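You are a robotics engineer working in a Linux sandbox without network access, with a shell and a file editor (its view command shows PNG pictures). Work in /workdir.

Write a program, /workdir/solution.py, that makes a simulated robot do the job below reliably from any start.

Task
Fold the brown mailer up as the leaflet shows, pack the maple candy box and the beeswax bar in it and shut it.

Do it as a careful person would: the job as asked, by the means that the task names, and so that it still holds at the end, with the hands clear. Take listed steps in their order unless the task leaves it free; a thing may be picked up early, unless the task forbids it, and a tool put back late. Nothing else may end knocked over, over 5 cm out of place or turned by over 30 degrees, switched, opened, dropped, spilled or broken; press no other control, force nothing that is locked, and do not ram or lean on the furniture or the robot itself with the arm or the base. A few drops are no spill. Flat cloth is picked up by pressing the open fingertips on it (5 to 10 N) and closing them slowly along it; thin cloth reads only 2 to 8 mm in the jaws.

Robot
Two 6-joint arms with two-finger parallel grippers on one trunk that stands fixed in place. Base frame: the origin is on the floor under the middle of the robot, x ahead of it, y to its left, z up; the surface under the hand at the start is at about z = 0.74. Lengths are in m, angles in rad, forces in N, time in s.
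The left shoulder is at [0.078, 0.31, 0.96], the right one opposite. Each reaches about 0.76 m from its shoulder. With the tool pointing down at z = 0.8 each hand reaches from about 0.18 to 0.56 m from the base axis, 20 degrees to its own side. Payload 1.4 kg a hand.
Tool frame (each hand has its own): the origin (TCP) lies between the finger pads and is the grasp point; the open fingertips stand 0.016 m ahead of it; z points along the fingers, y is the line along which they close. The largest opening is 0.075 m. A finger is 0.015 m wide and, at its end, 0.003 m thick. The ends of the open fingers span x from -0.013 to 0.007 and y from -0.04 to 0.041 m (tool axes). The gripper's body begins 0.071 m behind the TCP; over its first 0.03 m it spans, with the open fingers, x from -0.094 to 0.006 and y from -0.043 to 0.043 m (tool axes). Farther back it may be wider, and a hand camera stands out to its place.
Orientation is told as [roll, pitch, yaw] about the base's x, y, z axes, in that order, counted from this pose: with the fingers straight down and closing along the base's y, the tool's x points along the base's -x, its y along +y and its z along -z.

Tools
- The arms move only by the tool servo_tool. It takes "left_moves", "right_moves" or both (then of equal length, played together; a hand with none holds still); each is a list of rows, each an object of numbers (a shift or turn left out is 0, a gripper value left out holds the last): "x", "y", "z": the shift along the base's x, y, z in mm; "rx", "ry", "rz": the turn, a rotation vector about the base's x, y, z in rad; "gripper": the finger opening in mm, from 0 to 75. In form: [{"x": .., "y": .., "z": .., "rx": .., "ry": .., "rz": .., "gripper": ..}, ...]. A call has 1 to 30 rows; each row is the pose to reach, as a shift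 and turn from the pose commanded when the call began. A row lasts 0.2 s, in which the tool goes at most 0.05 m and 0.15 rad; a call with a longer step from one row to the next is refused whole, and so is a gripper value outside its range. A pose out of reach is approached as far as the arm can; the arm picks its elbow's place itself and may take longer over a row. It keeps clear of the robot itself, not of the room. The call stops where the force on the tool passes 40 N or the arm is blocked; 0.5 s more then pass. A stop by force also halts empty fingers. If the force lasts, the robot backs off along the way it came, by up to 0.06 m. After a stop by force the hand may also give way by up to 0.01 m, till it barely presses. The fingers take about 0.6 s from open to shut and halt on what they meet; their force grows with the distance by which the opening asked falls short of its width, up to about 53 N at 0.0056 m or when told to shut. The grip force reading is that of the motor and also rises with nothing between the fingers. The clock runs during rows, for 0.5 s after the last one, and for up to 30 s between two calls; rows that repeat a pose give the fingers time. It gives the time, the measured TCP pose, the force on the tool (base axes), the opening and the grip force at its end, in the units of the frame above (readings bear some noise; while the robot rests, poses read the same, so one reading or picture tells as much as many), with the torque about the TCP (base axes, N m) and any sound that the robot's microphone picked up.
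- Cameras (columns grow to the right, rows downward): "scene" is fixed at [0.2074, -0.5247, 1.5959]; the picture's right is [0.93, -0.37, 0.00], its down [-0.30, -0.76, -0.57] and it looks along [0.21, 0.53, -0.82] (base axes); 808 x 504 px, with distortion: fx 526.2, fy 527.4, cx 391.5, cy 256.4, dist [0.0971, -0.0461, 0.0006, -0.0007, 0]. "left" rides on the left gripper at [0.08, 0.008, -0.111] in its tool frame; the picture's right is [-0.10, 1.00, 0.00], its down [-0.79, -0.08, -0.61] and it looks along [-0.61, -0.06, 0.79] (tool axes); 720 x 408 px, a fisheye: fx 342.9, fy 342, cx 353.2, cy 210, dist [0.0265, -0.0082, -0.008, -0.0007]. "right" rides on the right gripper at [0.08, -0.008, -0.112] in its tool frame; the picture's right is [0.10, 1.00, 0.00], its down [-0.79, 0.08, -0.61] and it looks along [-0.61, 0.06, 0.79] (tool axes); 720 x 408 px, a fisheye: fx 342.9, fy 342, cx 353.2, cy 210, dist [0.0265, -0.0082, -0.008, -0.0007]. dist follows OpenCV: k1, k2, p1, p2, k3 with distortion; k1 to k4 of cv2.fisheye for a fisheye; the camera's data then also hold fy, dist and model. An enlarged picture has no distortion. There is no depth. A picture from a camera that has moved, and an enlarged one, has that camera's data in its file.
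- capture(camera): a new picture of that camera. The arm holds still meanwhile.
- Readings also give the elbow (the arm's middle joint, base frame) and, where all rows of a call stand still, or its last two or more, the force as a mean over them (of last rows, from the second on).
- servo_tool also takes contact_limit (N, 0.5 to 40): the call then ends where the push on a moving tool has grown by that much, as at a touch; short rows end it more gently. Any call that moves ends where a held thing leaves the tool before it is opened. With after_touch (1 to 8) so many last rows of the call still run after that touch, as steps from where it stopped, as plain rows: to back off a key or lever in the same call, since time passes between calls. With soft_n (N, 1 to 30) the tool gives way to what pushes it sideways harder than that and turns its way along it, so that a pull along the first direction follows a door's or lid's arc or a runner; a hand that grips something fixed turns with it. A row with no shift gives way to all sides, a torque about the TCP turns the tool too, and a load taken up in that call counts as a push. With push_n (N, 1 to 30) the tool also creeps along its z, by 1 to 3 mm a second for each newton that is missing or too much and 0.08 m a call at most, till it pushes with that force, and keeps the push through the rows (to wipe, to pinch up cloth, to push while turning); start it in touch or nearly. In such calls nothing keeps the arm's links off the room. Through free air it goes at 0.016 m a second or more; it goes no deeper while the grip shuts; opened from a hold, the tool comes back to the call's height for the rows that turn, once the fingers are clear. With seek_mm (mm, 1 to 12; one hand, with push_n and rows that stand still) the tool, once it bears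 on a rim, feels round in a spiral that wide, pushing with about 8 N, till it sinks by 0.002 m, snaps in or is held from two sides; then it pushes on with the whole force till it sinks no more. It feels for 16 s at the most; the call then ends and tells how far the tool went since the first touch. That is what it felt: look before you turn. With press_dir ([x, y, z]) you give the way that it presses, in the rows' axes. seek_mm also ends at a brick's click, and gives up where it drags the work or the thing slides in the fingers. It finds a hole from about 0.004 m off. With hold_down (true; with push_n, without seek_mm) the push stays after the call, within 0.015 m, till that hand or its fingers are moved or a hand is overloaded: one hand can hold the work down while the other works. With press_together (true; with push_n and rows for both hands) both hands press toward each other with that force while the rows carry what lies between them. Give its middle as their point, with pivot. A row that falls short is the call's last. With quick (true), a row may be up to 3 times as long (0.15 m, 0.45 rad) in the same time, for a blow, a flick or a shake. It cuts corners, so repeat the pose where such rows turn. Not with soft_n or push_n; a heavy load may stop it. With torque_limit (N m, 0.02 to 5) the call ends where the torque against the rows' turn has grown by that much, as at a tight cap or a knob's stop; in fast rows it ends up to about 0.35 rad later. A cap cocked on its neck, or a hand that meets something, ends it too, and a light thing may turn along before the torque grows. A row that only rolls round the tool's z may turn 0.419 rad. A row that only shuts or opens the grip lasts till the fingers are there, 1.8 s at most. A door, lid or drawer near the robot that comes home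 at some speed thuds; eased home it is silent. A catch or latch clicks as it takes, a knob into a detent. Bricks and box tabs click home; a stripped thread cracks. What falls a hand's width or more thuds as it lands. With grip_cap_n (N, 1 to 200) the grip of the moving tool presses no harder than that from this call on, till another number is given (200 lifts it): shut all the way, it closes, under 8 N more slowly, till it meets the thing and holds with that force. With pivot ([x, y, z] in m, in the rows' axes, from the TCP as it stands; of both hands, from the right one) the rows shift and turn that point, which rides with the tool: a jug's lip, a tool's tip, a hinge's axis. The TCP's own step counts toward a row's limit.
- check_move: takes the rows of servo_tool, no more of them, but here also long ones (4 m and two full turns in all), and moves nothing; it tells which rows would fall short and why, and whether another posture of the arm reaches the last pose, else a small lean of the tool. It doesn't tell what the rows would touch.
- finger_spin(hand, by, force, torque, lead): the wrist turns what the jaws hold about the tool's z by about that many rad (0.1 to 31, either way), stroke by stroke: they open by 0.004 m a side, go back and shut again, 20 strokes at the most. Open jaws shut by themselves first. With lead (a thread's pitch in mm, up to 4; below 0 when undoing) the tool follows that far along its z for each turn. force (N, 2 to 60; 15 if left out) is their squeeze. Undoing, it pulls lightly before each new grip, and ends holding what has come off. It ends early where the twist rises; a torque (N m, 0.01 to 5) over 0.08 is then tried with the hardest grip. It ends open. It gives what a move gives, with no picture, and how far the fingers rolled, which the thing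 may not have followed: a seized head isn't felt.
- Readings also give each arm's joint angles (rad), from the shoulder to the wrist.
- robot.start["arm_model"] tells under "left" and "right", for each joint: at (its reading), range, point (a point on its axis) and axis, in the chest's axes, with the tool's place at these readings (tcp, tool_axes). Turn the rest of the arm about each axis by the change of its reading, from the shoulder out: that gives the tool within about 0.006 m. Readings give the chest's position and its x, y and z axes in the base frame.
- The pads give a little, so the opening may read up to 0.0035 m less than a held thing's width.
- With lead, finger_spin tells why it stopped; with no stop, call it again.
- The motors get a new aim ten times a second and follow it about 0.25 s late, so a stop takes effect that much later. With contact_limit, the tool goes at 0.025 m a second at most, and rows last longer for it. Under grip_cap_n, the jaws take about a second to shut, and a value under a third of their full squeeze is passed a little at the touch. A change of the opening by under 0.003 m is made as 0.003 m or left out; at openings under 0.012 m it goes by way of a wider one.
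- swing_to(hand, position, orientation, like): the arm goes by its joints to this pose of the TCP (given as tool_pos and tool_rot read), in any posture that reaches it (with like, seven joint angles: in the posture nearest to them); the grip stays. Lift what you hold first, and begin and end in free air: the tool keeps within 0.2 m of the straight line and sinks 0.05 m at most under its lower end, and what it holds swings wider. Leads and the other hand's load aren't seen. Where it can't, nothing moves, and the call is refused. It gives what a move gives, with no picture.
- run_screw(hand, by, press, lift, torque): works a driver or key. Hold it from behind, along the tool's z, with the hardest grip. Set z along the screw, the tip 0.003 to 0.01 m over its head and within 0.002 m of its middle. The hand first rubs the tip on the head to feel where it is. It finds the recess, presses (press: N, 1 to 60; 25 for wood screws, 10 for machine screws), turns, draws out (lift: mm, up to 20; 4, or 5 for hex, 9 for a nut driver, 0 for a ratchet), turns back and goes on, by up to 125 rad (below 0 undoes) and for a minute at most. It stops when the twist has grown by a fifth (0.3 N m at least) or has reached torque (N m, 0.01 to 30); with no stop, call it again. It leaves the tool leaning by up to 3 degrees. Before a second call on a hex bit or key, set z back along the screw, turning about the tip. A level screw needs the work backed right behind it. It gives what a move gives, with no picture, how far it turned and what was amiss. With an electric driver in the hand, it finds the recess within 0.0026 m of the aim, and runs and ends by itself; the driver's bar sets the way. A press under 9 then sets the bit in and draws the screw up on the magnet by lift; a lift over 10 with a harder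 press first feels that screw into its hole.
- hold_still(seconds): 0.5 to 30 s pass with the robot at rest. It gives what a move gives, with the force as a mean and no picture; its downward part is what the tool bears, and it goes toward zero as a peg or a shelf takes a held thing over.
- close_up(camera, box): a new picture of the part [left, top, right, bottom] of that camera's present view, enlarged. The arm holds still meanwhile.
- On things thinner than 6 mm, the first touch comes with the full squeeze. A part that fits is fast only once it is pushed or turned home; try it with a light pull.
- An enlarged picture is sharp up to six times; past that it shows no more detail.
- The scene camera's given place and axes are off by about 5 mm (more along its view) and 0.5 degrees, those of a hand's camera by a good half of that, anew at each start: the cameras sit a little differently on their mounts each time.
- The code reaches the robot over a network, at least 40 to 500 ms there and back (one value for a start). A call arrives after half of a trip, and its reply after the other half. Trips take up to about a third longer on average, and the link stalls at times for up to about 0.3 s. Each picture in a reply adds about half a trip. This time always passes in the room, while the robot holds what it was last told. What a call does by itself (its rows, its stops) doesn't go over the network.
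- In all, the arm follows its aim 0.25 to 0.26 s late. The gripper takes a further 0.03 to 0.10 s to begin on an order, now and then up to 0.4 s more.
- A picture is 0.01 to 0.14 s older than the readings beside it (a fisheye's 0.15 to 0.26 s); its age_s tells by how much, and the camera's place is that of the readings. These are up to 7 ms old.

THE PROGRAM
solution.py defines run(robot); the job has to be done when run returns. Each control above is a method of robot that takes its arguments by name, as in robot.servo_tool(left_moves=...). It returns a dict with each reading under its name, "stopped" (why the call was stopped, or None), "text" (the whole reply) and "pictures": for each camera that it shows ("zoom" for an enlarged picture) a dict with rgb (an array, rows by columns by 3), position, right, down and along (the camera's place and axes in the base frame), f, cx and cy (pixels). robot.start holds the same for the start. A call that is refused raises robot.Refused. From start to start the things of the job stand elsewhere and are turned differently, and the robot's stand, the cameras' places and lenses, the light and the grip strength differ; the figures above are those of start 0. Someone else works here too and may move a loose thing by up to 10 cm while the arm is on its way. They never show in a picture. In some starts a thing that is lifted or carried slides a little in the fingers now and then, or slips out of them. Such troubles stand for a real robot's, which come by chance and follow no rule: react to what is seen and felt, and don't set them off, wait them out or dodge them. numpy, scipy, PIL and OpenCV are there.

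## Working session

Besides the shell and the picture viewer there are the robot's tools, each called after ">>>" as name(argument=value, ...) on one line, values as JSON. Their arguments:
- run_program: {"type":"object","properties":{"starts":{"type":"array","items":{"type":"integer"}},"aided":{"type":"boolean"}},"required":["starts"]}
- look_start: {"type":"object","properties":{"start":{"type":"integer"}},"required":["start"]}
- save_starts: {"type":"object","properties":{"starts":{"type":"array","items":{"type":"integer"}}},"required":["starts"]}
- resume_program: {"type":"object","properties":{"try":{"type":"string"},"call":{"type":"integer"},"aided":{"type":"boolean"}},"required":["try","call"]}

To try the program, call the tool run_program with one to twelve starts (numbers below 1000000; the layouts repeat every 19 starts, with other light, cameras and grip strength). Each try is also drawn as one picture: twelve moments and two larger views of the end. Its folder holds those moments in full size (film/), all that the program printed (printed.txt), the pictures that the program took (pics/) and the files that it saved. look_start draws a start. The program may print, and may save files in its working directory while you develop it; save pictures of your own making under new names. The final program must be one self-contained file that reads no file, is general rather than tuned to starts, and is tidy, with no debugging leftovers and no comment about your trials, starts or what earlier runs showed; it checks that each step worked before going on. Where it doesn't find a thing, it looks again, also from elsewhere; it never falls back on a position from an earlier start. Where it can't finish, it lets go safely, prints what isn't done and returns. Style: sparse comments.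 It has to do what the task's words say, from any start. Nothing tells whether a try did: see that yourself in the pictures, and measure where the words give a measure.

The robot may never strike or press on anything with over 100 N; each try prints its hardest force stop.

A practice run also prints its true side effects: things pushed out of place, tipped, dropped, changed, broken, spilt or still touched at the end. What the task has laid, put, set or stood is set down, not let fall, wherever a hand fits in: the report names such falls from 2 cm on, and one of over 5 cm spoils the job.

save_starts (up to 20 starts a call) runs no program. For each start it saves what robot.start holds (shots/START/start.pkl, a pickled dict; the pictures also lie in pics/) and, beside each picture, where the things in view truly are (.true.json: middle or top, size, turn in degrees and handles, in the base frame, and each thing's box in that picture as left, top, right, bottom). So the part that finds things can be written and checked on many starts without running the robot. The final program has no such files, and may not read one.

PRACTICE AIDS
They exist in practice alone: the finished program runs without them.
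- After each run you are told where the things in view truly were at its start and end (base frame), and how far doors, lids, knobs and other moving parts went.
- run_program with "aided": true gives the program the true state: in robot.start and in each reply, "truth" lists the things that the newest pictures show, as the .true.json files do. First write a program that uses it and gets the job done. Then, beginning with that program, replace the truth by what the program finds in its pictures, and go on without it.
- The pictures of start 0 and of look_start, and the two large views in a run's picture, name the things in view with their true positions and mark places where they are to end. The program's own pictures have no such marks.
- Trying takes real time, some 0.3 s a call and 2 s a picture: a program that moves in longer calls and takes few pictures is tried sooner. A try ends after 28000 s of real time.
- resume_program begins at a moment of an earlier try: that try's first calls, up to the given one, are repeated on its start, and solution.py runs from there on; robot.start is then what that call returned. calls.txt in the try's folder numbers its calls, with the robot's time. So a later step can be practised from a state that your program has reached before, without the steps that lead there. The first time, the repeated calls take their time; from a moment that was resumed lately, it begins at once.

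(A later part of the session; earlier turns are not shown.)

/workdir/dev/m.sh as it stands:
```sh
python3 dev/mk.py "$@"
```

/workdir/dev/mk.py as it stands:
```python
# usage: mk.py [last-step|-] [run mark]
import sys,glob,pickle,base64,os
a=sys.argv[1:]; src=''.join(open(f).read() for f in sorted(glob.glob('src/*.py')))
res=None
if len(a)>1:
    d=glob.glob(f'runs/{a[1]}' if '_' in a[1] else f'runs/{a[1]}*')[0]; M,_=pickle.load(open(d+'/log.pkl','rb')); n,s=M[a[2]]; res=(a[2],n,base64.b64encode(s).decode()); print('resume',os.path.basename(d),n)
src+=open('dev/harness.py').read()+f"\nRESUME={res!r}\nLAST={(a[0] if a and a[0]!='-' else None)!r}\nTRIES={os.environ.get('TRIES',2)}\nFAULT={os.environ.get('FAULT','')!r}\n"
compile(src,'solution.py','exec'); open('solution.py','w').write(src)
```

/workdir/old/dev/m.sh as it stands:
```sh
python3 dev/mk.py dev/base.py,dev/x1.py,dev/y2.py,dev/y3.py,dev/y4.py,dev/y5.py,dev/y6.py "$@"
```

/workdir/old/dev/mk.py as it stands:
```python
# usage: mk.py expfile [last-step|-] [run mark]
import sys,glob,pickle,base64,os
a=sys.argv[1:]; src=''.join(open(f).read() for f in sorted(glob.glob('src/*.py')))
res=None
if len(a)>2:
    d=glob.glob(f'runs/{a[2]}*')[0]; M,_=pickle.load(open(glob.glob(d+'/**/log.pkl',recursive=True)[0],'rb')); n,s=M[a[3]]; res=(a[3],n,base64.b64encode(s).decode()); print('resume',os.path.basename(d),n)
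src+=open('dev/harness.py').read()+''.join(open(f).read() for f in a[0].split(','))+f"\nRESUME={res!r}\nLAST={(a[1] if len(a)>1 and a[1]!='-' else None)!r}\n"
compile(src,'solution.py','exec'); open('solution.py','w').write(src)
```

>>> run_program(starts=[62,63,64,65,66,67,68,69,72,80])

```text
start 62: the program ran to its end; ended at 1118 s after 388 calls; force stops 0; side effects: none; picture: runs/104_start62/film.png
truly, at the start (base frame, m): brown mailer middle [0.343, 0.1, 0.741], turned -97.0 degrees; maple candy box middle [0.53, 0.317, 0.749], turned 69.0 degrees; brown mailer inside top [0.347, 0.1, 0.743], turned -97.0 degrees; beeswax bar middle [0.499, -0.14, 0.748], turned 108.0 degrees; brown mailer left inner wall middle [0.368, 0.288, 0.741], turned to 0.0 degrees (shut 90.0, open 0.0); brown mailer left wall top middle [0.364, 0.254, 0.741], turned to 0.0 degrees (shut 90.0, open 0.0); brown mailer left outer wall middle [0.359, 0.219, 0.741], turned to -0.0 degrees (shut 90.0, open 0.0); brown mailer left front ear middle [0.274, 0.219, 0.741], turned to -0.0 degrees (shut 90.0, open 0.0); brown mailer left back ear middle [0.441, 0.197, 0.741], turned to 0.0 degrees (shut 90.0, open 0.0); brown mailer front wall middle [0.259, 0.112, 0.741], turned to 0.0 degrees (shut 90.0, open 0.0); brown mailer left lid wing middle [0.525, 0.178, 0.741], turned to 0.0 degrees (shut 90.0, open 0.0); brown mailer back wall middle [0.428, 0.089, 0.741], turned to -0.0 degrees (shut 90.0, open 0.0); brown mailer lid middle [0.511, 0.078, 0.741], turned to -0.0 degrees (shut 90.0, open 0.0); end wall middle [0.365, -0.73, 0.798], turned -90.0 degrees; brown mailer right front ear middle [0.246, 0.004, 0.741], turned to -0.0 degrees (shut 90.0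, open 0.0); brown mailer right outer wall middle [0.328, -0.019, 0.741], turned to -0.0 degrees (shut 90.0, open 0.0)
truly, at the end (base frame, m): brown mailer right wall top middle [0.388, -0.086, 0.804], turned to 93.7 degrees (shut 90.0, open 0.0); brown mailer left wall top middle [0.388, 0.084, 0.804], turned to 94.9 degrees (shut 90.0, open 0.0); brown mailer right outer wall middle [0.388, -0.09, 0.773], turned to 89.6 degrees (shut 90.0, open 0.0); brown mailer left outer wall middle [0.388, 0.087, 0.773], turned to 89.6 degrees (shut 90.0, open 0.0); brown mailer right lid wing middle [0.389, -0.077, 0.779], turned to 93.7 degrees (shut 90.0, open 0.0); brown mailer right inner wall middle [0.388, -0.083, 0.773], turned to 85.7 degrees (shut 90.0, open 0.0); brown mailer left lid wing middle [0.39, 0.075, 0.779], turned to 91.9 degrees (shut 90.0, open 0.0); brown mailer left inner wall middle [0.388, 0.081, 0.773], turned to 85.5 degrees (shut 90.0, open 0.0); brown mailer lid middle [0.388, -0.001, 0.802], turned to 91.3 degrees (shut 90.0, open 0.0); brown mailer back wall middle [0.441, -0.001, 0.773], turned to 91.1 degrees (shut 90.0, open 0.0); brown mailer tuck flap middle [0.337, -0.001, 0.772], turned to 88.3 degrees (shut 90.0, open 0.0); brown mailer front wall middle [0.334, -0.001, 0.773], turned to 89.3 degrees (shut 90.0, open 0.0); leaflet middle [0.744, 0.016, 0.873], turned -92.0 degrees
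truly, parts that move: brown mailer left inner wall turns from 90 (shut) to 0 (open) degrees: 0 at the start, 0 to 108.2 on the way, 85.5 at the end; brown mailer left wall top turns from 90 (shut) to 0 (open) degrees: 0 at the start, -0.2 to 94.9 on the way, 94.9 at the end; brown mailer left outer wall turns from 90 (shut) to 0 (open) degrees: -0 at the start, -1.7 to 90.6 on the way, 89.6 at the end; brown mailer left front ear turns from 90 (shut) to 0 (open) degrees: -0 at the start, -13.8 to 161.4 on the way, 89.5 at the end; brown mailer left back ear turns from 90 (shut) to 0 (open) degrees: 0 at the start, -26.3 to 155.6 on the way, 89.5 at the end; brown mailer front wall turns from 90 (shut) to 0 (open) degrees: 0 at the start, 0 to 141.6 on the way, 89.3 at the end; brown mailer left lid wing turns from 90 (shut) to 0 (open) degrees: 0 at the start, -14.6 to 154.8 on the way, 91.9 at the end; brown mailer back wall turns from 90 (shut) to 0 (open) degrees: -0 at the start, -0 to 111.2 on the way, 91.1 at the end

start 63: the program ran to its end; ended at 985 s after 401 calls; force stops 0; side effects: none; picture: runs/104_start63/film.png
truly, at the start (base frame, m): brown mailer middle [0.441, 0.098, 0.741], turned -94.0 degrees; maple candy box middle [0.404, 0.36, 0.749], turned -173.0 degrees; brown mailer inside top [0.445, 0.098, 0.743], turned -94.0 degrees; beeswax bar middle [0.523, -0.285, 0.748], turned -178.0 degrees; brown mailer front wall middle [0.356, 0.104, 0.741], turned to 0.0 degrees (shut 90.0, open 0.0); brown mailer left front ear middle [0.364, 0.213, 0.741], turned to -0.0 degrees (shut 90.0, open 0.0); brown mailer left outer wall middle [0.449, 0.218, 0.741], turned to -0.0 degrees (shut 90.0, open 0.0); brown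 mailer right front ear middle [0.35, -0.004, 0.741], turned to -0.0 degrees (shut 90.0, open 0.0); brown mailer left wall top middle [0.451, 0.253, 0.741], turned to 0.0 degrees (shut 90.0, open 0.0); brown mailer left inner wall middle [0.454, 0.287, 0.741], turned to 0.0 degrees (shut 90.0, open 0.0); brown mailer right outer wall middle [0.433, -0.021, 0.741], turned to -0.0 degrees (shut 90.0, open 0.0); end wall middle [0.465, -0.78, 0.798], turned -90.0 degrees; brown mailer back wall middle [0.527, 0.093, 0.741], turned to -0.0 degrees (shut 90.0, open 0.0); brown mailer left back ear middle [0.532, 0.201, 0.741], turned to 0.0 degrees (shut 90.0, open 0.0); brown mailer right wall top middle [0.431, -0.056, 0.741], turned to 0.0 degrees (shut 90.0, open 0.0); brown mailer right inner wall middle [0.429, -0.09, 0.741], turned to 0.0 degrees (shut 90.0, open 0.0)
truly, at the end (base frame, m): brown mailer right wall top middle [0.378, -0.084, 0.804], turned to 93.7 degrees (shut 90.0, open 0.0); brown mailer left wall top middle [0.38, 0.086, 0.804], turned to 94.9 degrees (shut 90.0, open 0.0); brown mailer right outer wall middle [0.378, -0.087, 0.773], turned to 89.6 degrees (shut 90.0, open 0.0); brown mailer left outer wall middle [0.38, 0.09, 0.773], turned to 89.6 degrees (shut 90.0, open 0.0); brown mailer right lid wing middle [0.379, -0.075, 0.779], turned to 92.5 degrees (shut 90.0, open 0.0); brown mailer right inner wall middle [0.378, -0.08, 0.773], turned to 85.6 degrees (shut 90.0, open 0.0); brown mailer left lid wing middle [0.381, 0.077, 0.779], turned to 92.3 degrees (shut 90.0, open 0.0); brown mailer left inner wall middle [0.38, 0.083, 0.773], turned to 85.4 degrees (shut 90.0, open 0.0); brown mailer lid middle [0.379, 0.001, 0.802], turned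 to 91.3 degrees (shut 90.0, open 0.0); brown mailer back wall middle [0.432, 0.001, 0.773], turned to 91.2 degrees (shut 90.0, open 0.0); brown mailer front wall middle [0.324, 0.002, 0.773], turned to 89.2 degrees (shut 90.0, open 0.0)
truly, parts that move: brown mailer front wall turns from 90 (shut) to 0 (open) degrees: 0 at the start, 0 to 159.6 on the way, 89.2 at the end; brown mailer left front ear turns from 90 (shut) to 0 (open) degrees: -0 at the start, -73.4 to 156.2 on the way, 89.5 at the end; brown mailer left outer wall turns from 90 (shut) to 0 (open) degrees: -0 at the start, -1.4 to 90.5 on the way, 89.6 at the end; brown mailer right front ear turns from 90 (shut) to 0 (open) degrees: -0 at the start, -73.4 to 151.4 on the way, 89.5 at the end; brown mailer left wall top turns from 90 (shut) to 0 (open) degrees: 0 at the start, -0.4 to 94.9 on the way, 94.9 at the end; brown mailer left inner wall turns from 90 (shut) to 0 (open) degrees: 0 at the start, 0 to 109.7 on the way, 85.4 at the end; brown mailer right outer wall turns from 90 (shut) to 0 (open) degrees: -0 at the start, -0.1 to 90.4 on the way, 89.6 at the end; brown mailer back wall turns from 90 (shut) to 0 (open) degrees: -0 at the start, -0.8 to 109.2 on the way, 91.2 at the end

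start 64: the program ran to its end; ended at 1109 s after 469 calls; force stops 0; side effects: none; picture: runs/104_start64/film.png
truly, at the start (base frame, m): brown mailer middle [0.423, 0.083, 0.741], turned -106.0 degrees; maple candy box middle [0.553, 0.333, 0.749], turned -62.0 degrees; brown mailer inside top [0.427, 0.082, 0.743], turned -106.0 degrees; beeswax bar middle [0.546, -0.216, 0.748], turned 145.0 degrees; end wall middle [0.465, -0.73, 0.798], turned -90.0 degrees; comb frame middle [0.465, -0.77, 0.792], turned -90.0 degrees; entrance wall middle [0.465, -0.81, 0.798], turned -90.0 degrees; comb frame middle [0.465, -0.85, 0.792], turned -90.0 degrees; brown mailer left front ear middle [0.373, 0.211, 0.741], turned to -0.0 degrees (shut 90.0, open 0.0); brown mailer left inner wall middle [0.476, 0.264, 0.741], turned to 0.0 degrees (shut 90.0, open 0.0); hive parts stand middle [0.515, -0.83, 0.755], turned -90.0 degrees; brown mailer right inner wall middle [0.371, -0.099, 0.741], turned to 0.0 degrees (shut 90.0, open 0.0); notched hive wall middle [0.575, -0.83, 0.798], turned -90.0 degrees; brown mailer left wall top middle [0.467, 0.232, 0.741], turned to 0.0 degrees (shut 90.0, open 0.0); queen excluder middle [0.465, -0.89, 0.792], turned -90.0 degrees
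truly, at the end (base frame, m): brown mailer middle [0.374, -0.002, 0.741], turned -91.0 degrees; brown mailer right wall top middle [0.373, -0.087, 0.804], turned to 93.6 degrees (shut 90.0, open 0.0); brown mailer left wall top middle [0.376, 0.084, 0.804], turned to 93.4 degrees (shut 90.0, open 0.0); brown mailer right outer wall middle [0.372, -0.09, 0.773], turned to 89.6 degrees (shut 90.0, open 0.0); brown mailer right lid wing middle [0.374, -0.078, 0.779], turned to 90.8 degrees (shut 90.0, open 0.0); brown mailer left outer wall middle [0.376, 0.087, 0.773], turned to 89.6 degrees (shut 90.0, open 0.0); brown mailer right inner wall middle [0.373, -0.083, 0.773], turned to 85.7 degrees (shut 90.0, open 0.0); brown mailer left lid wing middle [0.377, 0.074, 0.779], turned to 92.2 degrees (shut 90.0, open 0.0); brown mailer left inner wall middle [0.376, 0.08, 0.773], turned to 85.9 degrees (shut 90.0, open 0.0); brown mailer lid middle [0.375, -0.002, 0.802], turned to 91.4 degrees (shut 90.0, open 0.0); brown mailer back wall middle [0.428, -0.003, 0.773], turned to 91.1 degrees (shut 90.0, open 0.0); brown mailer front wall middle [0.32, 0.0, 0.773], turned to 89.3 degrees (shut 90.0, open 0.0)
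truly, parts that move: brown mailer left front ear turns from 90 (shut) to 0 (open) degrees: -0 at the start, -25.3 to 154.9 on the way, 89.5 at the end; brown mailer left inner wall turns from 90 (shut) to 0 (open) degrees: 0 at the start, 0 to 107.3 on the way, 85.9 at the end; brown mailer right inner wall turns from 90 (shut) to 0 (open) degrees: 0 at the start, 0 to 109.2 on the way, 85.7 at the end; brown mailer left wall top turns from 90 (shut) to 0 (open) degrees: 0 at the start, -0.3 to 98.6 on the way, 93.4 at the end; brown mailer left outer wall turns from 90 (shut) to 0 (open) degrees: -0 at the start, -1.7 to 90.4 on the way, 89.6 at the end; brown mailer front wall turns from 90 (shut) to 0 (open) degrees: 0 at the start, 0 to 145.5 on the way, 89.3 at the end; brown mailer left back ear turns from 90 (shut) to 0 (open) degrees: 0 at the start, -15.5 to 153.3 on the way, 89.5 at the end; brown mailer right wall top turns from 90 (shut) to 0 (open) degrees: 0 at the start, -0.4 to 97.8 on the way, 93.6 at the end

start 65: the program ran to its end; ended at 923 s after 376 calls; force stops 0; side effects: none; picture: runs/104_start65/film.png
truly, at the start (base frame, m): brown mailer middle [0.282, -0.075, 0.741], turned -76.0 degrees; maple candy box middle [0.562, 0.224, 0.749], turned 131.0 degrees; brown mailer inside top [0.286, -0.075, 0.743], turned -76.0 degrees; beeswax bar middle [0.49, -0.401, 0.748], turned -177.0 degrees; brown mailer right inner wall middle [0.327, -0.259, 0.741], turned to 0.0 degrees (shut 90.0, open 0.0); brown mailer right wall top middle [0.319, -0.226, 0.741], turned to 0.0 degrees (shut 90.0, open 0.0); brown mailer right front ear middle [0.226, -0.201, 0.741], turned to -0.0 degrees (shut 90.0, open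 0.0); brown mailer left inner wall middle [0.237, 0.108, 0.741], turned to 0.0 degrees (shut 90.0, open 0.0); brown mailer right outer wall middle [0.31, -0.192, 0.741], turned to -0.0 degrees (shut 90.0, open 0.0); brown mailer left wall top middle [0.245, 0.075, 0.741], turned to 0.0 degrees (shut 90.0, open 0.0); brown mailer left back ear middle [0.338, 0.05, 0.741], turned to 0.0 degrees (shut 90.0, open 0.0); end wall middle [0.315, -0.88, 0.798], turned -90.0 degrees; brown mailer left outer wall middle [0.254, 0.041, 0.741], turned to -0.0 degrees (shut 90.0, open 0.0); brown mailer left lid wing middle [0.423, 0.062, 0.741], turned to 0.0 degrees (shut 90.0, open 0.0); brown mailer right back ear middle [0.39, -0.161, 0.741], turned to 0.0 degrees (shut 90.0, open 0.0)
truly, at the end (base frame, m): brown mailer middle [0.384, 0.007, 0.742], turned -91.0 degrees; brown mailer right wall top middle [0.383, -0.078, 0.804], turned to 93.5 degrees (shut 90.0, open 0.0); brown mailer left wall top middle [0.385, 0.092, 0.804], turned to 94.9 degrees (shut 90.0, open 0.0); brown mailer right outer wall middle [0.383, -0.081, 0.773], turned to 89.6 degrees (shut 90.0, open 0.0); brown mailer left outer wall middle [0.385, 0.096, 0.773], turned to 89.6 degrees (shut 90.0, open 0.0); brown mailer right inner wall middle [0.383, -0.074, 0.773], turned to 85.8 degrees (shut 90.0, open 0.0); brown mailer left inner wall middle [0.385, 0.089, 0.773], turned to 85.5 degrees (shut 90.0, open 0.0); brown mailer left lid wing middle [0.386, 0.083, 0.779], turned to 92.6 degrees (shut 90.0, open 0.0); brown mailer lid middle [0.385, 0.007, 0.802], turned to 91.2 degrees (shut 90.0, open 0.0); brown mailer back wall middle [0.438, 0.007, 0.773], turned to 91.2 degrees (shut 90.0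, open 0.0); brown mailer front wall middle [0.33, 0.008, 0.773], turned to 89.2 degrees (shut 90.0, open 0.0); leaflet middle [0.687, -0.101, 0.873], turned -93.0 degrees
truly, parts that move: brown mailer right inner wall turns from 90 (shut) to 0 (open) degrees: 0 at the start, 0 to 107.3 on the way, 85.8 at the end; brown mailer right wall top turns from 90 (shut) to 0 (open) degrees: 0 at the start, -0.1 to 99.1 on the way, 93.5 at the end; brown mailer right front ear turns from 90 (shut) to 0 (open) degrees: -0 at the start, -22 to 153.9 on the way, 89.5 at the end; brown mailer left inner wall turns from 90 (shut) to 0 (open) degrees: 0 at the start, 0 to 111.4 on the way, 85.5 at the end; brown mailer right outer wall turns from 90 (shut) to 0 (open) degrees: -0 at the start, -0 to 90.4 on the way, 89.6 at the end; brown mailer left wall top turns from 90 (shut) to 0 (open) degrees: 0 at the start, -0.5 to 94.9 on the way, 94.9 at the end; brown mailer left back ear turns from 90 (shut) to 0 (open) degrees: 0 at the start, -24 to 150.8 on the way, 89.5 at the end; brown mailer left outer wall turns from 90 (shut) to 0 (open) degrees: -0 at the start, -1.4 to 90.4 on the way, 89.6 at the end

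start 66: the program ran to its end; ended at 963 s after 389 calls; force stops 1, the hardest at 41 N; side effects: none; picture: runs/104_start66/film.png
truly, at the start (base frame, m): brown mailer middle [0.265, 0.017, 0.741], turned -89.0 degrees; maple candy box middle [0.424, 0.327, 0.749], turned 166.0 degrees; brown mailer inside top [0.269, 0.017, 0.743], turned -89.0 degrees; beeswax bar middle [0.322, -0.367, 0.748], turned -105.0 degrees; brown mailer left back ear middle [0.347, 0.127, 0.741], turned to 0.0 degrees (shut 90.0, open 0.0); brown mailer left lid wing middle [0.433, 0.121, 0.741], turned to 0.0 degrees (shut 90.0, open 0.0); brown mailer left wall top middle [0.262, 0.172, 0.741], turned to 0.0 degrees (shut 90.0, open 0.0); brown mailer left outer wall middle [0.263, 0.137, 0.741], turned to -0.0 degrees (shut 90.0, open 0.0); brown mailer left inner wall middle [0.261, 0.206, 0.741], turned to 0.0 degrees (shut 90.0, open 0.0); brown mailer back wall middle [0.351, 0.019, 0.741], turned to -0.0 degrees (shut 90.0, open 0.0); brown mailer right wall top middle [0.269, -0.138, 0.741], turned to 0.0 degrees (shut 90.0, open 0.0); brown mailer right inner wall middle [0.27, -0.172, 0.741], turned to 0.0 degrees (shut 90.0, open 0.0); brown mailer lid middle [0.435, 0.02, 0.741], turned to -0.0 degrees (shut 90.0, open 0.0); brown mailer right outer wall middle [0.268, -0.103, 0.741], turned to -0.0 degrees (shut 90.0, open 0.0); brown mailer right back ear middle [0.352, -0.09, 0.741], turned to 0.0 degrees (shut 90.0, open 0.0); brown mailer left front ear middle [0.179, 0.124, 0.741], turned to -0.0 degrees (shut 90.0, open 0.0)
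truly, at the end (base frame, m): brown mailer middle [0.383, -0.006, 0.742], turned -90.0 degrees; brown mailer left wall top middle [0.383, 0.079, 0.804], turned to 94.9 degrees (shut 90.0, open 0.0); brown mailer right wall top middle [0.382, -0.091, 0.804], turned to 93.8 degrees (shut 90.0, open 0.0); brown mailer left outer wall middle [0.383, 0.083, 0.773], turned to 89.6 degrees (shut 90.0, open 0.0); brown mailer right outer wall middle [0.382, -0.094, 0.773], turned to 89.6 degrees (shut 90.0, open 0.0); brown mailer right lid wing middle [0.383, -0.082, 0.779], turned to 90.8 degrees (shut 90.0, open 0.0); brown mailer left lid wing middle [0.384, 0.07, 0.779], turned to 92.2 degrees (shut 90.0, open 0.0); brown mailer left inner wall middle [0.383, 0.076, 0.773], turned to 85.3 degrees (shut 90.0, open 0.0); brown mailer right inner wall middle [0.382, -0.087, 0.773], turned to 85.5 degrees (shut 90.0, open 0.0); brown mailer lid middle [0.383, -0.006, 0.802], turned to 91.3 degrees (shut 90.0, open 0.0); brown mailer back wall middle [0.436, -0.006, 0.773], turned to 91.2 degrees (shut 90.0, open 0.0); brown mailer tuck flap middle [0.331, -0.005, 0.772], turned to 88.3 degrees (shut 90.0, open 0.0); brown mailer front wall middle [0.328, -0.005, 0.773], turned to 89.2 degrees (shut 90.0, open 0.0); leaflet middle [0.68, 0.012, 0.873], turned -88.0 degrees
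truly, parts that move: brown mailer left back ear turns from 90 (shut) to 0 (open) degrees: 0 at the start, -28.9 to 153.1 on the way, 89.5 at the end; brown mailer left lid wing turns from 90 (shut) to 0 (open) degrees: 0 at the start, 0 to 155.6 on the way, 92.2 at the end; brown mailer left wall top turns from 90 (shut) to 0 (open) degrees: 0 at the start, -0.4 to 98.2 on the way, 94.9 at the end; brown mailer left outer wall turns from 90 (shut) to 0 (open) degrees: -0 at the start, -1.2 to 90.4 on the way, 89.6 at the end; brown mailer left inner wall turns from 90 (shut) to 0 (open) degrees: 0 at the start, 0 to 109.8 on the way, 85.3 at the end; brown mailer back wall turns from 90 (shut) to 0 (open) degrees: -0 at the start, -0 to 109.3 on the way, 91.2 at the end; brown mailer right wall top turns from 90 (shut) to 0 (open) degrees: 0 at the start, -0.2 to 97.5 on the way, 93.8 at the end; brown mailer right inner wall turns from 90 (shut) to 0 (open) degrees: 0 at the start, 0 to 107.1 on the way, 85.5 at the end

start 67: the program ran to its end; ended at 1025 s after 383 calls; force stops 0; side effects: none; picture: runs/104_start67/film.png
truly, at the start (base frame, m): brown mailer middle [0.346, 0.096, 0.741], turned -62.0 degrees; maple candy box middle [0.588, 0.351, 0.749], turned -8.0 degrees; brown mailer inside top [0.349, 0.098, 0.743], turned -62.0 degrees; beeswax bar middle [0.533, -0.132, 0.748], turned -61.0 degrees; end wall middle [0.415, -0.68, 0.798], turned -90.0 degrees; comb frame middle [0.415, -0.72, 0.792], turned -90.0 degrees; brown mailer left inner wall middle [0.257, 0.263, 0.741], turned to 0.0 degrees (shut 90.0, open 0.0); entrance wall middle [0.415, -0.76, 0.798], turned -90.0 degrees; brown mailer left wall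 top middle [0.273, 0.233, 0.741], turned to 0.0 degrees (shut 90.0, open 0.0); brown mailer left back ear middle [0.369, 0.231, 0.741], turned to 0.0 degrees (shut 90.0, open 0.0); brown mailer left lid wing middle [0.448, 0.264, 0.741], turned to 0.0 degrees (shut 90.0, open 0.0); brown mailer left outer wall middle [0.289, 0.202, 0.741], turned to -0.0 degrees (shut 90.0, open 0.0); comb frame middle [0.415, -0.8, 0.792], turned -90.0 degrees; brown mailer right inner wall middle [0.434, -0.071, 0.741], turned to 0.0 degrees (shut 90.0, open 0.0)
truly, at the end (base frame, m): brown mailer middle [0.381, 0.004, 0.742], turned -90.0 degrees; brown mailer left wall top middle [0.38, 0.089, 0.804], turned to 94.9 degrees (shut 90.0, open 0.0); brown mailer right wall top middle [0.381, -0.081, 0.804], turned to 93.8 degrees (shut 90.0, open 0.0); brown mailer left outer wall middle [0.38, 0.092, 0.773], turned to 89.6 degrees (shut 90.0, open 0.0); brown mailer right outer wall middle [0.381, -0.085, 0.773], turned to 89.6 degrees (shut 90.0, open 0.0); brown mailer left inner wall middle [0.38, 0.086, 0.773], turned to 85.4 degrees (shut 90.0, open 0.0); brown mailer left lid wing middle [0.381, 0.08, 0.779], turned to 92.6 degrees (shut 90.0, open 0.0); brown mailer right lid wing middle [0.382, -0.072, 0.779], turned to 92.2 degrees (shut 90.0, open 0.0); brown mailer right inner wall middle [0.381, -0.077, 0.773], turned to 85.6 degrees (shut 90.0, open 0.0); brown mailer lid middle [0.381, 0.004, 0.802], turned to 91.3 degrees (shut 90.0, open 0.0); brown mailer front wall middle [0.326, 0.004, 0.773], turned to 89.3 degrees (shut 90.0, open 0.0); leaflet middle [0.776, 0.036, 0.873], turned -101.0 degrees
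truly, parts that move: brown mailer left inner wall turns from 90 (shut) to 0 (open) degrees: 0 at the start, 0 to 110.3 on the way, 85.4 at the end; brown mailer left wall top turns from 90 (shut) to 0 (open) degrees: 0 at the start, -0.4 to 94.9 on the way, 94.9 at the end; brown mailer left back ear turns from 90 (shut) to 0 (open) degrees: 0 at the start, -24.3 to 152.9 on the way, 89.5 at the end; brown mailer left lid wing turns from 90 (shut) to 0 (open) degrees: 0 at the start, 0 to 156.3 on the way, 92.6 at the end; brown mailer left outer wall turns from 90 (shut) to 0 (open) degrees: -0 at the start, -1.2 to 90.5 on the way, 89.6 at the end; brown mailer right inner wall turns from 90 (shut) to 0 (open) degrees: 0 at the start, 0 to 106.5 on the way, 85.6 at the end; brown mailer left front ear turns from 90 (shut) to 0 (open) degrees: -0 at the start, -27.7 to 160.6 on the way, 89.5 at the end; brown mailer back wall turns from 90 (shut) to 0 (open) degrees: -0 at the start, -0 to 109.9 on the way, 91.1 at the end

start 68: the program ran to its end; ended at 952 s after 384 calls; force stops 1, the hardest at 40 N; side effects: none; picture: runs/104_start68/film.png
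truly, at the start (base frame, m): brown mailer middle [0.279, 0.023, 0.741], turned -101.0 degrees; maple candy box middle [0.473, 0.249, 0.749], turned -58.0 degrees; brown mailer inside top [0.283, 0.022, 0.743], turned -101.0 degrees; beeswax bar middle [0.47, -0.228, 0.748], turned 70.0 degrees; brown mailer left inner wall middle [0.317, 0.208, 0.741], turned to 0.0 degrees (shut 90.0, open 0.0); brown mailer left wall top middle [0.31, 0.175, 0.741], turned to 0.0 degrees (shut 90.0, open 0.0); brown mailer left outer wall middle [0.303, 0.14, 0.741], turned to -0.0 degrees (shut 90.0, open 0.0); brown mailer left back ear middle [0.383, 0.113, 0.741], turned to 0.0 degrees (shut 90.0, open 0.0); brown mailer left front ear middle [0.218, 0.146, 0.741], turned to -0.0 degrees (shut 90.0, open 0.0); brown mailer left lid wing middle [0.465, 0.088, 0.741], turned to 0.0 degrees (shut 90.0, open 0.0); brown mailer back wall middle [0.363, 0.006, 0.741], turned to -0.0 degrees (shut 90.0, open 0.0); brown mailer front wall middle [0.196, 0.04, 0.741], turned to 0.0 degrees (shut 90.0, open 0.0); brown mailer lid middle [0.446, -0.011, 0.741], turned to -0.0 degrees (shut 90.0, open 0.0); brown mailer tuck flap middle [0.524, -0.026, 0.741], turned to -0.0 degrees (shut 90.0, open 0.0); brown mailer right back ear middle [0.34, -0.1, 0.741], turned to 0.0 degrees (shut 90.0, open 0.0); brown mailer right outer wall middle [0.256, -0.095, 0.741], turned to -0.0 degrees (shut 90.0, open 0.0)
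truly, at the end (base frame, m): brown mailer right wall top middle [0.38, -0.086, 0.804], turned to 93.7 degrees (shut 90.0, open 0.0); brown mailer left wall top middle [0.386, 0.085, 0.804], turned to 94.9 degrees (shut 90.0, open 0.0); brown mailer right outer wall middle [0.38, -0.089, 0.773], turned to 89.6 degrees (shut 90.0, open 0.0); brown mailer left outer wall middle [0.387, 0.088, 0.773], turned to 89.6 degrees (shut 90.0, open 0.0); brown mailer right lid wing middle [0.382, -0.078, 0.779], turned to 89.7 degrees (shut 90.0, open 0.0); brown mailer left lid wing middle [0.387, 0.076, 0.779], turned to 92.0 degrees (shut 90.0, open 0.0); brown mailer left inner wall middle [0.386, 0.081, 0.773], turned to 85.3 degrees (shut 90.0, open 0.0); brown mailer right inner wall middle [0.38, -0.082, 0.773], turned to 85.6 degrees (shut 90.0, open 0.0); brown mailer lid middle [0.384, -0.001, 0.802], turned to 91.3 degrees (shut 90.0, open 0.0); brown mailer back wall middle [0.437, -0.003, 0.773], turned to 91.1 degrees (shut 90.0, open 0.0); brown mailer tuck flap middle [0.332, 0.001, 0.772], turned to 88.3 degrees (shut 90.0, open 0.0); brown mailer front wall middle [0.329, 0.001, 0.773], turned to 89.3 degrees (shut 90.0, open 0.0); leaflet middle [0.683, 0.053, 0.873], turned -89.0 degrees
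truly, parts that move: brown mailer left inner wall turns from 90 (shut) to 0 (open) degrees: 0 at the start, 0 to 110.4 on the way, 85.3 at the end; brown mailer left wall top turns from 90 (shut) to 0 (open) degrees: 0 at the start, -0.4 to 94.9 on the way, 94.9 at the end; brown mailer left outer wall turns from 90 (shut) to 0 (open) degrees: -0 at the start, -1.8 to 90.4 on the way, 89.6 at the end; brown mailer left back ear turns from 90 (shut) to 0 (open) degrees: 0 at the start, -27.1 to 153 on the way, 89.5 at the end; brown mailer left front ear turns from 90 (shut) to 0 (open) degrees: -0 at the start, -18.5 to 154.5 on the way, 89.5 at the end; brown mailer left lid wing turns from 90 (shut) to 0 (open) degrees: 0 at the start, 0 to 156.1 on the way, 92 at the end; brown mailer back wall turns from 90 (shut) to 0 (open) degrees: -0 at the start, -0 to 108.2 on the way, 91.1 at the end; brown mailer front wall turns from 90 (shut) to 0 (open) degrees: 0 at the start, 0 to 143.1 on the way, 89.3 at the end

start 69: the program ran to its end; ended at 1041 s after 401 calls; force stops 2, the hardest at 69 N; side effects: none; picture: runs/104_start69/film.png
truly, at the start (base frame, m): brown mailer middle [0.307, -0.023, 0.741], turned -106.0 degrees; maple candy box middle [0.472, 0.144, 0.749], turned 35.0 degrees; brown mailer inside top [0.311, -0.024, 0.743], turned -106.0 degrees; beeswax bar middle [0.451, -0.308, 0.748], turned 50.0 degrees; brown mailer right inner wall middle [0.255, -0.205, 0.741], turned to 0.0 degrees (shut 90.0, open 0.0); brown mailer left inner wall middle [0.36, 0.158, 0.741], turned to 0.0 degrees (shut 90.0, open 0.0); brown mailer right wall top middle [0.264, -0.172, 0.741], turned to 0.0 degrees (shut 90.0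, open 0.0); brown mailer left wall top middle [0.351, 0.125, 0.741], turned to 0.0 degrees (shut 90.0, open 0.0); end wall middle [0.315, -0.88, 0.798], turned -90.0 degrees; brown mailer right outer wall middle [0.274, -0.139, 0.741], turned to -0.0 degrees (shut 90.0, open 0.0); brown mailer right back ear middle [0.358, -0.151, 0.741], turned to 0.0 degrees (shut 90.0, open 0.0); brown mailer left front ear middle [0.257, 0.105, 0.741], turned to -0.0 degrees (shut 90.0, open 0.0); brown mailer left outer wall middle [0.341, 0.092, 0.741], turned to -0.0 degrees (shut 90.0, open 0.0)
truly, at the end (base frame, m): brown mailer right wall top middle [0.386, -0.089, 0.804], turned to 93.5 degrees (shut 90.0, open 0.0); brown mailer left wall top middle [0.387, 0.082, 0.804], turned to 94.9 degrees (shut 90.0, open 0.0); brown mailer right outer wall middle [0.386, -0.092, 0.773], turned to 89.6 degrees (shut 90.0, open 0.0); brown mailer left outer wall middle [0.387, 0.085, 0.773], turned to 89.6 degrees (shut 90.0, open 0.0); brown mailer right lid wing middle [0.387, -0.08, 0.779], turned to 92.1 degrees (shut 90.0, open 0.0); brown mailer right inner wall middle [0.386, -0.085, 0.773], turned to 85.9 degrees (shut 90.0, open 0.0); brown mailer left inner wall middle [0.387, 0.078, 0.773], turned to 85.3 degrees (shut 90.0, open 0.0); brown mailer left lid wing middle [0.389, 0.072, 0.779], turned to 93.0 degrees (shut 90.0, open 0.0); brown mailer lid middle [0.387, -0.003, 0.802], turned to 91.4 degrees (shut 90.0, open 0.0); brown mailer back wall middle [0.44, -0.004, 0.773], turned to 91.1 degrees (shut 90.0, open 0.0); brown mailer tuck flap middle [0.335, -0.003, 0.772], turned to 88.2 degrees (shut 90.0, open 0.0); brown mailer front wall middle [0.332,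 -0.003, 0.773], turned to 89.3 degrees (shut 90.0, open 0.0); leaflet middle [0.689, -0.068, 0.873], turned -97.0 degrees
truly, parts that move: brown mailer right inner wall turns from 90 (shut) to 0 (open) degrees: 0 at the start, 0 to 105.7 on the way, 85.9 at the end; brown mailer left inner wall turns from 90 (shut) to 0 (open) degrees: 0 at the start, 0 to 110.1 on the way, 85.3 at the end; brown mailer right wall top turns from 90 (shut) to 0 (open) degrees: 0 at the start, -0.2 to 99 on the way, 93.5 at the end; brown mailer left wall top turns from 90 (shut) to 0 (open) degrees: 0 at the start, -0.4 to 94.9 on the way, 94.9 at the end; brown mailer right outer wall turns from 90 (shut) to 0 (open) degrees: -0 at the start, -0.2 to 90.4 on the way, 89.6 at the end; brown mailer right back ear turns from 90 (shut) to 0 (open) degrees: 0 at the start, -28 to 151.7 on the way, 89.5 at the end; brown mailer left front ear turns from 90 (shut) to 0 (open) degrees: -0 at the start, -18.8 to 158.8 on the way, 89.5 at the end; brown mailer left outer wall turns from 90 (shut) to 0 (open) degrees: -0 at the start, -1.6 to 90.5 on the way, 89.6 at the end

start 72: the program ran to its end; ended at 1020 s after 388 calls; force stops 0; side effects: none; picture: runs/104_start72/film.png
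truly, at the start (base frame, m): brown mailer middle [0.373, 0.007, 0.741], turned -64.0 degrees; maple candy box middle [0.398, 0.278, 0.749], turned -48.0 degrees; brown mailer inside top [0.376, 0.009, 0.743], turned -64.0 degrees; beeswax bar middle [0.582, -0.221, 0.748], turned -141.0 degrees; brown mailer left wall top middle [0.305, 0.146, 0.741], turned to 0.0 degrees (shut 90.0, open 0.0); brown mailer left back ear middle [0.401, 0.142, 0.741], turned to 0.0 degrees (shut 90.0, open 0.0); brown mailer left inner wall middle [0.29, 0.177, 0.741], turned to 0.0 degrees (shut 90.0, open 0.0); brown mailer left outer wall middle [0.32, 0.115, 0.741], turned to -0.0 degrees (shut 90.0, open 0.0); brown mailer left lid wing middle [0.482, 0.171, 0.741], turned to 0.0 degrees (shut 90.0, open 0.0); brown mailer left front ear middle [0.25, 0.068, 0.741], turned to -0.0 degrees (shut 90.0, open 0.0); brown mailer back wall middle [0.45, 0.044, 0.741], turned to -0.0 degrees (shut 90.0, open 0.0); brown mailer lid middle [0.525, 0.081, 0.741], turned to -0.0 degrees (shut 90.0, open 0.0); brown mailer front wall middle [0.296, -0.03, 0.741], turned to 0.0 degrees (shut 90.0, open 0.0); brown mailer tuck flap middle [0.597, 0.116, 0.741], turned to -0.0 degrees (shut 90.0, open 0.0); brown mailer right back ear middle [0.496, -0.054, 0.741], turned to 0.0 degrees (shut 90.0, open 0.0); brown mailer right lid wing middle [0.569, -0.009, 0.741], turned to 0.0 degrees (shut 90.0, open 0.0)
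truly, at the end (base frame, m): brown mailer right wall top middle [0.383, -0.083, 0.804], turned to 93.7 degrees (shut 90.0, open 0.0); brown mailer left wall top middle [0.381, 0.088, 0.804], turned to 94.9 degrees (shut 90.0, open 0.0); brown mailer right outer wall middle [0.383, -0.086, 0.773], turned to 89.6 degrees (shut 90.0, open 0.0); brown mailer left outer wall middle [0.381, 0.091, 0.773], turned to 89.6 degrees (shut 90.0, open 0.0); brown mailer right lid wing middle [0.384, -0.074, 0.779], turned to 90.9 degrees (shut 90.0, open 0.0); brown mailer right inner wall middle [0.383, -0.079, 0.773], turned to 85.6 degrees (shut 90.0, open 0.0); brown mailer left lid wing middle [0.382, 0.079, 0.779], turned to 92.0 degrees (shut 90.0, open 0.0); brown mailer left inner wall middle [0.381, 0.085, 0.773], turned to 85.3 degrees (shut 90.0, open 0.0); brown mailer lid middle [0.382, 0.003, 0.802], turned to 91.3 degrees (shut 90.0, open 0.0); brown mailer back wall middle [0.435, 0.003, 0.773], turned to 91.1 degrees (shut 90.0, open 0.0); brown mailer front wall middle [0.327, 0.002, 0.773], turned to 89.3 degrees (shut 90.0, open 0.0); leaflet middle [0.793, 0.008, 0.873], turned -94.0 degrees
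truly, parts that move: brown mailer left wall top turns from 90 (shut) to 0 (open) degrees: 0 at the start, -0.3 to 94.9 on the way, 94.9 at the end; brown mailer left back ear turns from 90 (shut) to 0 (open) degrees: 0 at the start, -28.2 to 152.1 on the way, 89.5 at the end; brown mailer left inner wall turns from 90 (shut) to 0 (open) degrees: 0 at the start, 0 to 110.4 on the way, 85.3 at the end; brown mailer left outer wall turns from 90 (shut) to 0 (open) degrees: -0 at the start, -1.7 to 90.5 on the way, 89.6 at the end; brown mailer left lid wing turns from 90 (shut) to 0 (open) degrees: 0 at the start, -1.8 to 155.3 on the way, 92 at the end; brown mailer left front ear turns from 90 (shut) to 0 (open) degrees: -0 at the start, -10.5 to 158.6 on the way, 89.5 at the end; brown mailer back wall turns from 90 (shut) to 0 (open) degrees: -0 at the start, -0 to 110.7 on the way, 91.1 at the end; brown mailer lid turns from 90 (shut) to 0 (open) degrees: -0 at the start, -59.2 to 91.4 on the way, 91.3 at the end

start 80: the program ran to its end; ended at 1016 s after 407 calls; force stops 3, the hardest at 51 N; side effects: none; picture: runs/104_start80/film.png
truly, at the start (base frame, m): brown mailer middle [0.419, 0.02, 0.741], turned -72.0 degrees; maple candy box middle [0.542, 0.26, 0.749], turned -105.0 degrees; brown mailer inside top [0.423, 0.021, 0.743], turned -72.0 degrees; beeswax bar middle [0.485, -0.336, 0.748], turned 107.0 degrees; end wall middle [0.415, -0.83, 0.798], turned -90.0 degrees; brown mailer left inner wall middle [0.361, 0.2, 0.741], turned to 0.0 degrees (shut 90.0, open 0.0); comb frame middle [0.415, -0.87, 0.792], turned -90.0 degrees; brown mailer left wall top middle [0.372, 0.167, 0.741], turned to 0.0 degrees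 (shut 90.0, open 0.0); brown mailer left outer wall middle [0.382, 0.134, 0.741], turned to -0.0 degrees (shut 90.0, open 0.0); entrance wall middle [0.415, -0.91, 0.798], turned -90.0 degrees; brown mailer left front ear middle [0.306, 0.098, 0.741], turned to -0.0 degrees (shut 90.0, open 0.0); brown mailer left back ear middle [0.466, 0.149, 0.741], turned to 0.0 degrees (shut 90.0, open 0.0); brown mailer right inner wall middle [0.476, -0.16, 0.741], turned to 0.0 degrees (shut 90.0, open 0.0)
truly, at the end (base frame, m): brown mailer right wall top middle [0.392, -0.084, 0.804], turned to 93.7 degrees (shut 90.0, open 0.0); brown mailer left wall top middle [0.388, 0.087, 0.804], turned to 93.2 degrees (shut 90.0, open 0.0); brown mailer left outer wall middle [0.388, 0.09, 0.773], turned to 89.6 degrees (shut 90.0, open 0.0); brown mailer right outer wall middle [0.392, -0.087, 0.773], turned to 89.6 degrees (shut 90.0, open 0.0); brown mailer right lid wing middle [0.393, -0.075, 0.779], turned to 90.3 degrees (shut 90.0, open 0.0); brown mailer left lid wing middle [0.389, 0.078, 0.779], turned to 92.0 degrees (shut 90.0, open 0.0); brown mailer left inner wall middle [0.388, 0.083, 0.773], turned to 86.1 degrees (shut 90.0, open 0.0); brown mailer right inner wall middle [0.392, -0.08, 0.773], turned to 85.7 degrees (shut 90.0, open 0.0); brown mailer lid middle [0.39, 0.001, 0.802], turned to 91.4 degrees (shut 90.0, open 0.0); brown mailer back wall middle [0.443, 0.003, 0.773], turned to 91.1 degrees (shut 90.0, open 0.0); brown mailer front wall middle [0.335, 0.0, 0.773], turned to 89.3 degrees (shut 90.0, open 0.0); leaflet middle [0.811, 0.002, 0.873], turned -90.0 degrees
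truly, parts that move: brown mailer left inner wall turns from 90 (shut) to 0 (open) degrees: 0 at the start, 0 to 109.9 on the way, 86.1 at the end; brown mailer left wall top turns from 90 (shut) to 0 (open) degrees: 0 at the start, -0.4 to 97.6 on the way, 93.2 at the end; brown mailer left outer wall turns from 90 (shut) to 0 (open) degrees: -0 at the start, -1 to 90.4 on the way, 89.6 at the end; brown mailer left front ear turns from 90 (shut) to 0 (open) degrees: -0 at the start, -70.6 to 154.2 on the way, 89.5 at the end; brown mailer left back ear turns from 90 (shut) to 0 (open) degrees: 0 at the start, -27.8 to 152.9 on the way, 89.5 at the end; brown mailer right inner wall turns from 90 (shut) to 0 (open) degrees: 0 at the start, 0 to 108 on the way, 85.7 at the end; brown mailer right front ear turns from 90 (shut) to 0 (open) degrees: -0 at the start, -70.6 to 157.2 on the way, 89.5 at the end; brown mailer right wall top turns from 90 (shut) to 0 (open) degrees: 0 at the start, -0.2 to 98.9 on the way, 93.7 at the end
```

```bash
cd /workdir; wc -c runs/104_*/printed.txt | head -10; ls runs/104_start69 runs/104_start69/film | head -30; ls runs/104_start69/pics | tail -4; head -5 runs/104_start69/calls.txt | cut -c1-200; grep -i -n "stop" runs/104_*/calls.txt | grep -v "held thing" | cut -c1-220 | head -20
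```

```text
0 runs/104_start62/printed.txt
0 runs/104_start63/printed.txt
0 runs/104_start64/printed.txt
0 runs/104_start65/printed.txt
0 runs/104_start66/printed.txt
0 runs/104_start67/printed.txt
0 runs/104_start68/printed.txt
0 runs/104_start69/printed.txt
0 runs/104_start72/printed.txt
0 runs/104_start80/printed.txt
runs/104_start69:
calls.txt
film
film.png
pics
printed.txt
solution.py

runs/104_start69/film:
00_0s.png
01_40s.png
02_74s.png
03_115s.png
04_172s.png
05_216s.png
06_326s.png
07_415s.png
08_598s.png
09_828s.png
10_919s.png
11_1041s.png
451_left.json
451_left.png
452_right.json
452_right.png
1 1.9 s servo_tool
2 2.1 s capture
3 5.6 s servo_tool
4 5.8 s capture
5 6.2 s capture
```

View /workdir/runs/104_start69/film.png

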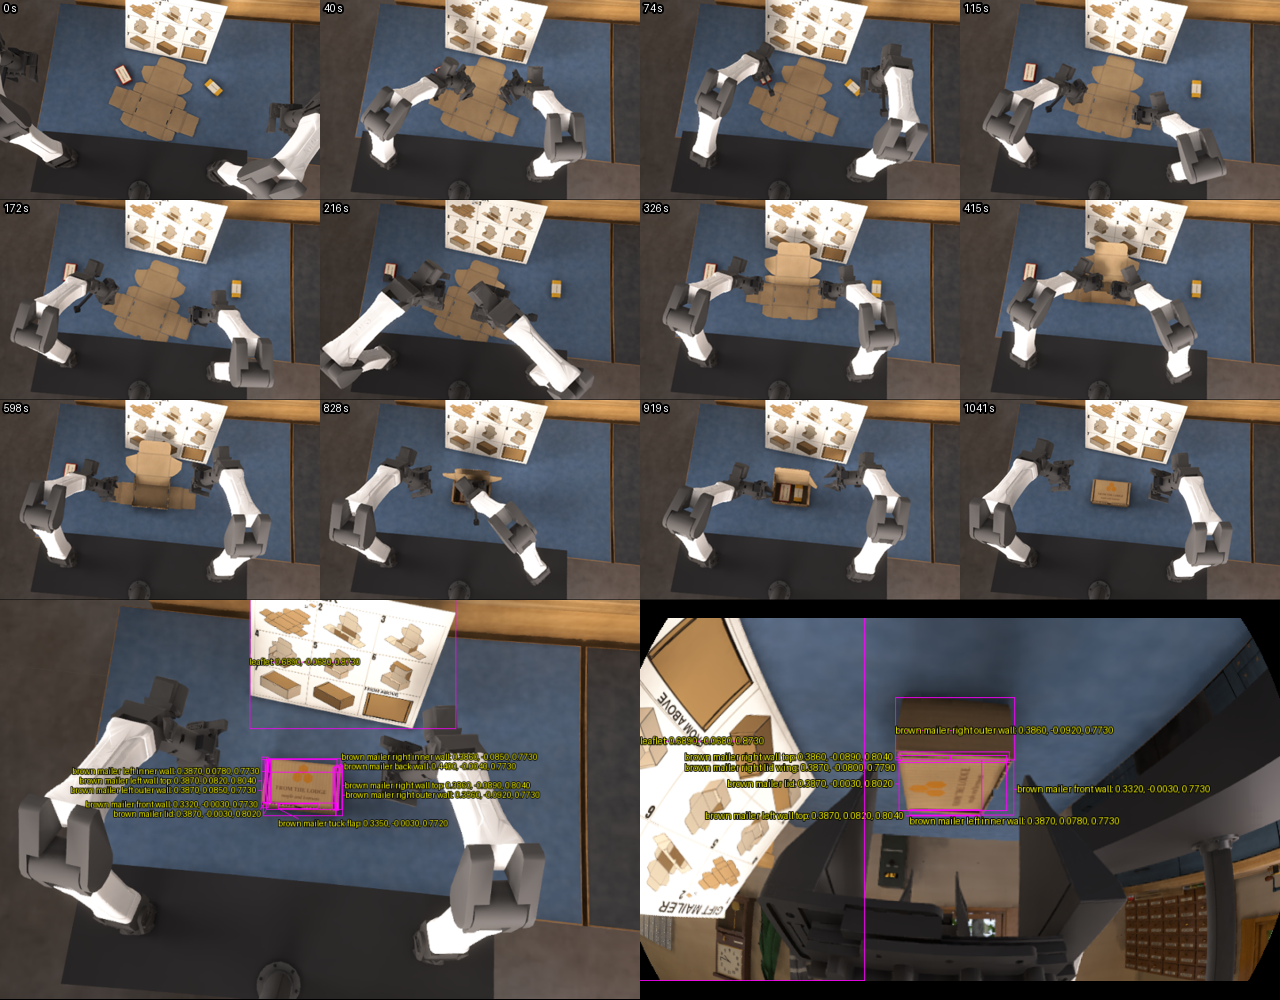

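```bash
cd /workdir && for d in runs/104_*; do echo "$d: $(grep swing_to $d/calls.txt | awk 'NR%2{printf "%s(%ds) ",$1,$2}')"; done
```

```text
runs/104_start62: 71(144s) 229(683s) 252(748s) 
runs/104_start63: 57(76s) 91(148s) 242(610s) 265(668s) 
runs/104_start64: 226(578s) 249(634s) 272(689s) 305(764s) 328(805s) 
runs/104_start65: 217(553s) 240(610s) 
runs/104_start66: 71(110s) 230(588s) 253(645s) 
runs/104_start67: 224(622s) 247(684s) 
runs/104_start68: 117(240s) 225(573s) 248(630s) 
runs/104_start69: 79(143s) 92(173s) 242(647s) 265(707s) 
runs/104_start72: 71(124s) 229(624s) 252(684s) 
runs/104_start80: 72(117s) 85(149s) 98(181s) 248(638s) 271(696s) 
```

```bash
cd /workdir && cp solution.py old/final_104.py && TRIES=4 dev/m.sh rollR && ls runs/104_start64/pics | wc -l && grep -n capture runs/104_start64/calls.txt | awk '{print NR, $0}' | awk '$3>560 && $3<700' | tr '\n' ';' | cut -c1-600; ls runs/104_start64/pics | grep png | sed -n '55,80p' | tr '\n' ' '
```

```text
298
78 220:220 563.2 s capture;79 221:221 563.3 s capture;80 223:223 566.6 s capture;81 224:224 566.8 s capture;82 243:243 619.8 s capture;83 244:244 619.9 s capture;84 246:246 623.1 s capture;85 247:247 623.2 s capture;86 266:266 675.9 s capture;87 267:267 676.0 s capture;88 269:269 679.3 s capture;89 270:270 679.4 s capture;
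151_left.png 152_right.png 157_left.png 158_right.png 160_left.png 161_right.png 174_left.png 175_right.png 177_left.png 178_right.png 192_left.png 193_right.png 195_left.png 196_right.png 204_left.png 205_right.png 207_left.png 208_right.png 224_left.png 225_right.png 227_left.png 228_right.png 243_left.png 244_right.png 246_left.png 247_right.png 
```

```bash
cd /workdir && python3 - <<'E'
import cv2,glob,numpy as np
F=sorted(glob.glob('runs/104_start64/pics/*.png')); C=[l.split() for l in open('runs/104_start64/calls.txt') if 'capture' in l]
F=F[-len(C):]; T={int(c[0]):(f,c[1]) for c,f in zip(C,F)}
ns=[n for n in T if 215<n<352 and n-1 not in T and n-3 not in T]; print([(n,T[n][1]) for n in ns])
ims=[cv2.putText(cv2.resize(cv2.imread(T[n][0])[20:300,170:540],None,fx=1.1,fy=1.1),f'{n} {T[n][1]}',(5,20),0,.6,(0,255,255),2) for n in ns][:9]
ims+=[ims[0]*0]*(-len(ims)%3)
cv2.imwrite('dev/a.png',np.vstack([np.hstack(ims[i:i+3]) for i in range(0,len(ims),3)]))
E
```

```text
[(220, '563.2'), (243, '619.8'), (266, '675.9'), (289, '730.9'), (297, '747.1'), (308, '769.5'), (331, '810.9'), (345, '832.0'), (347, '834.4')]
```

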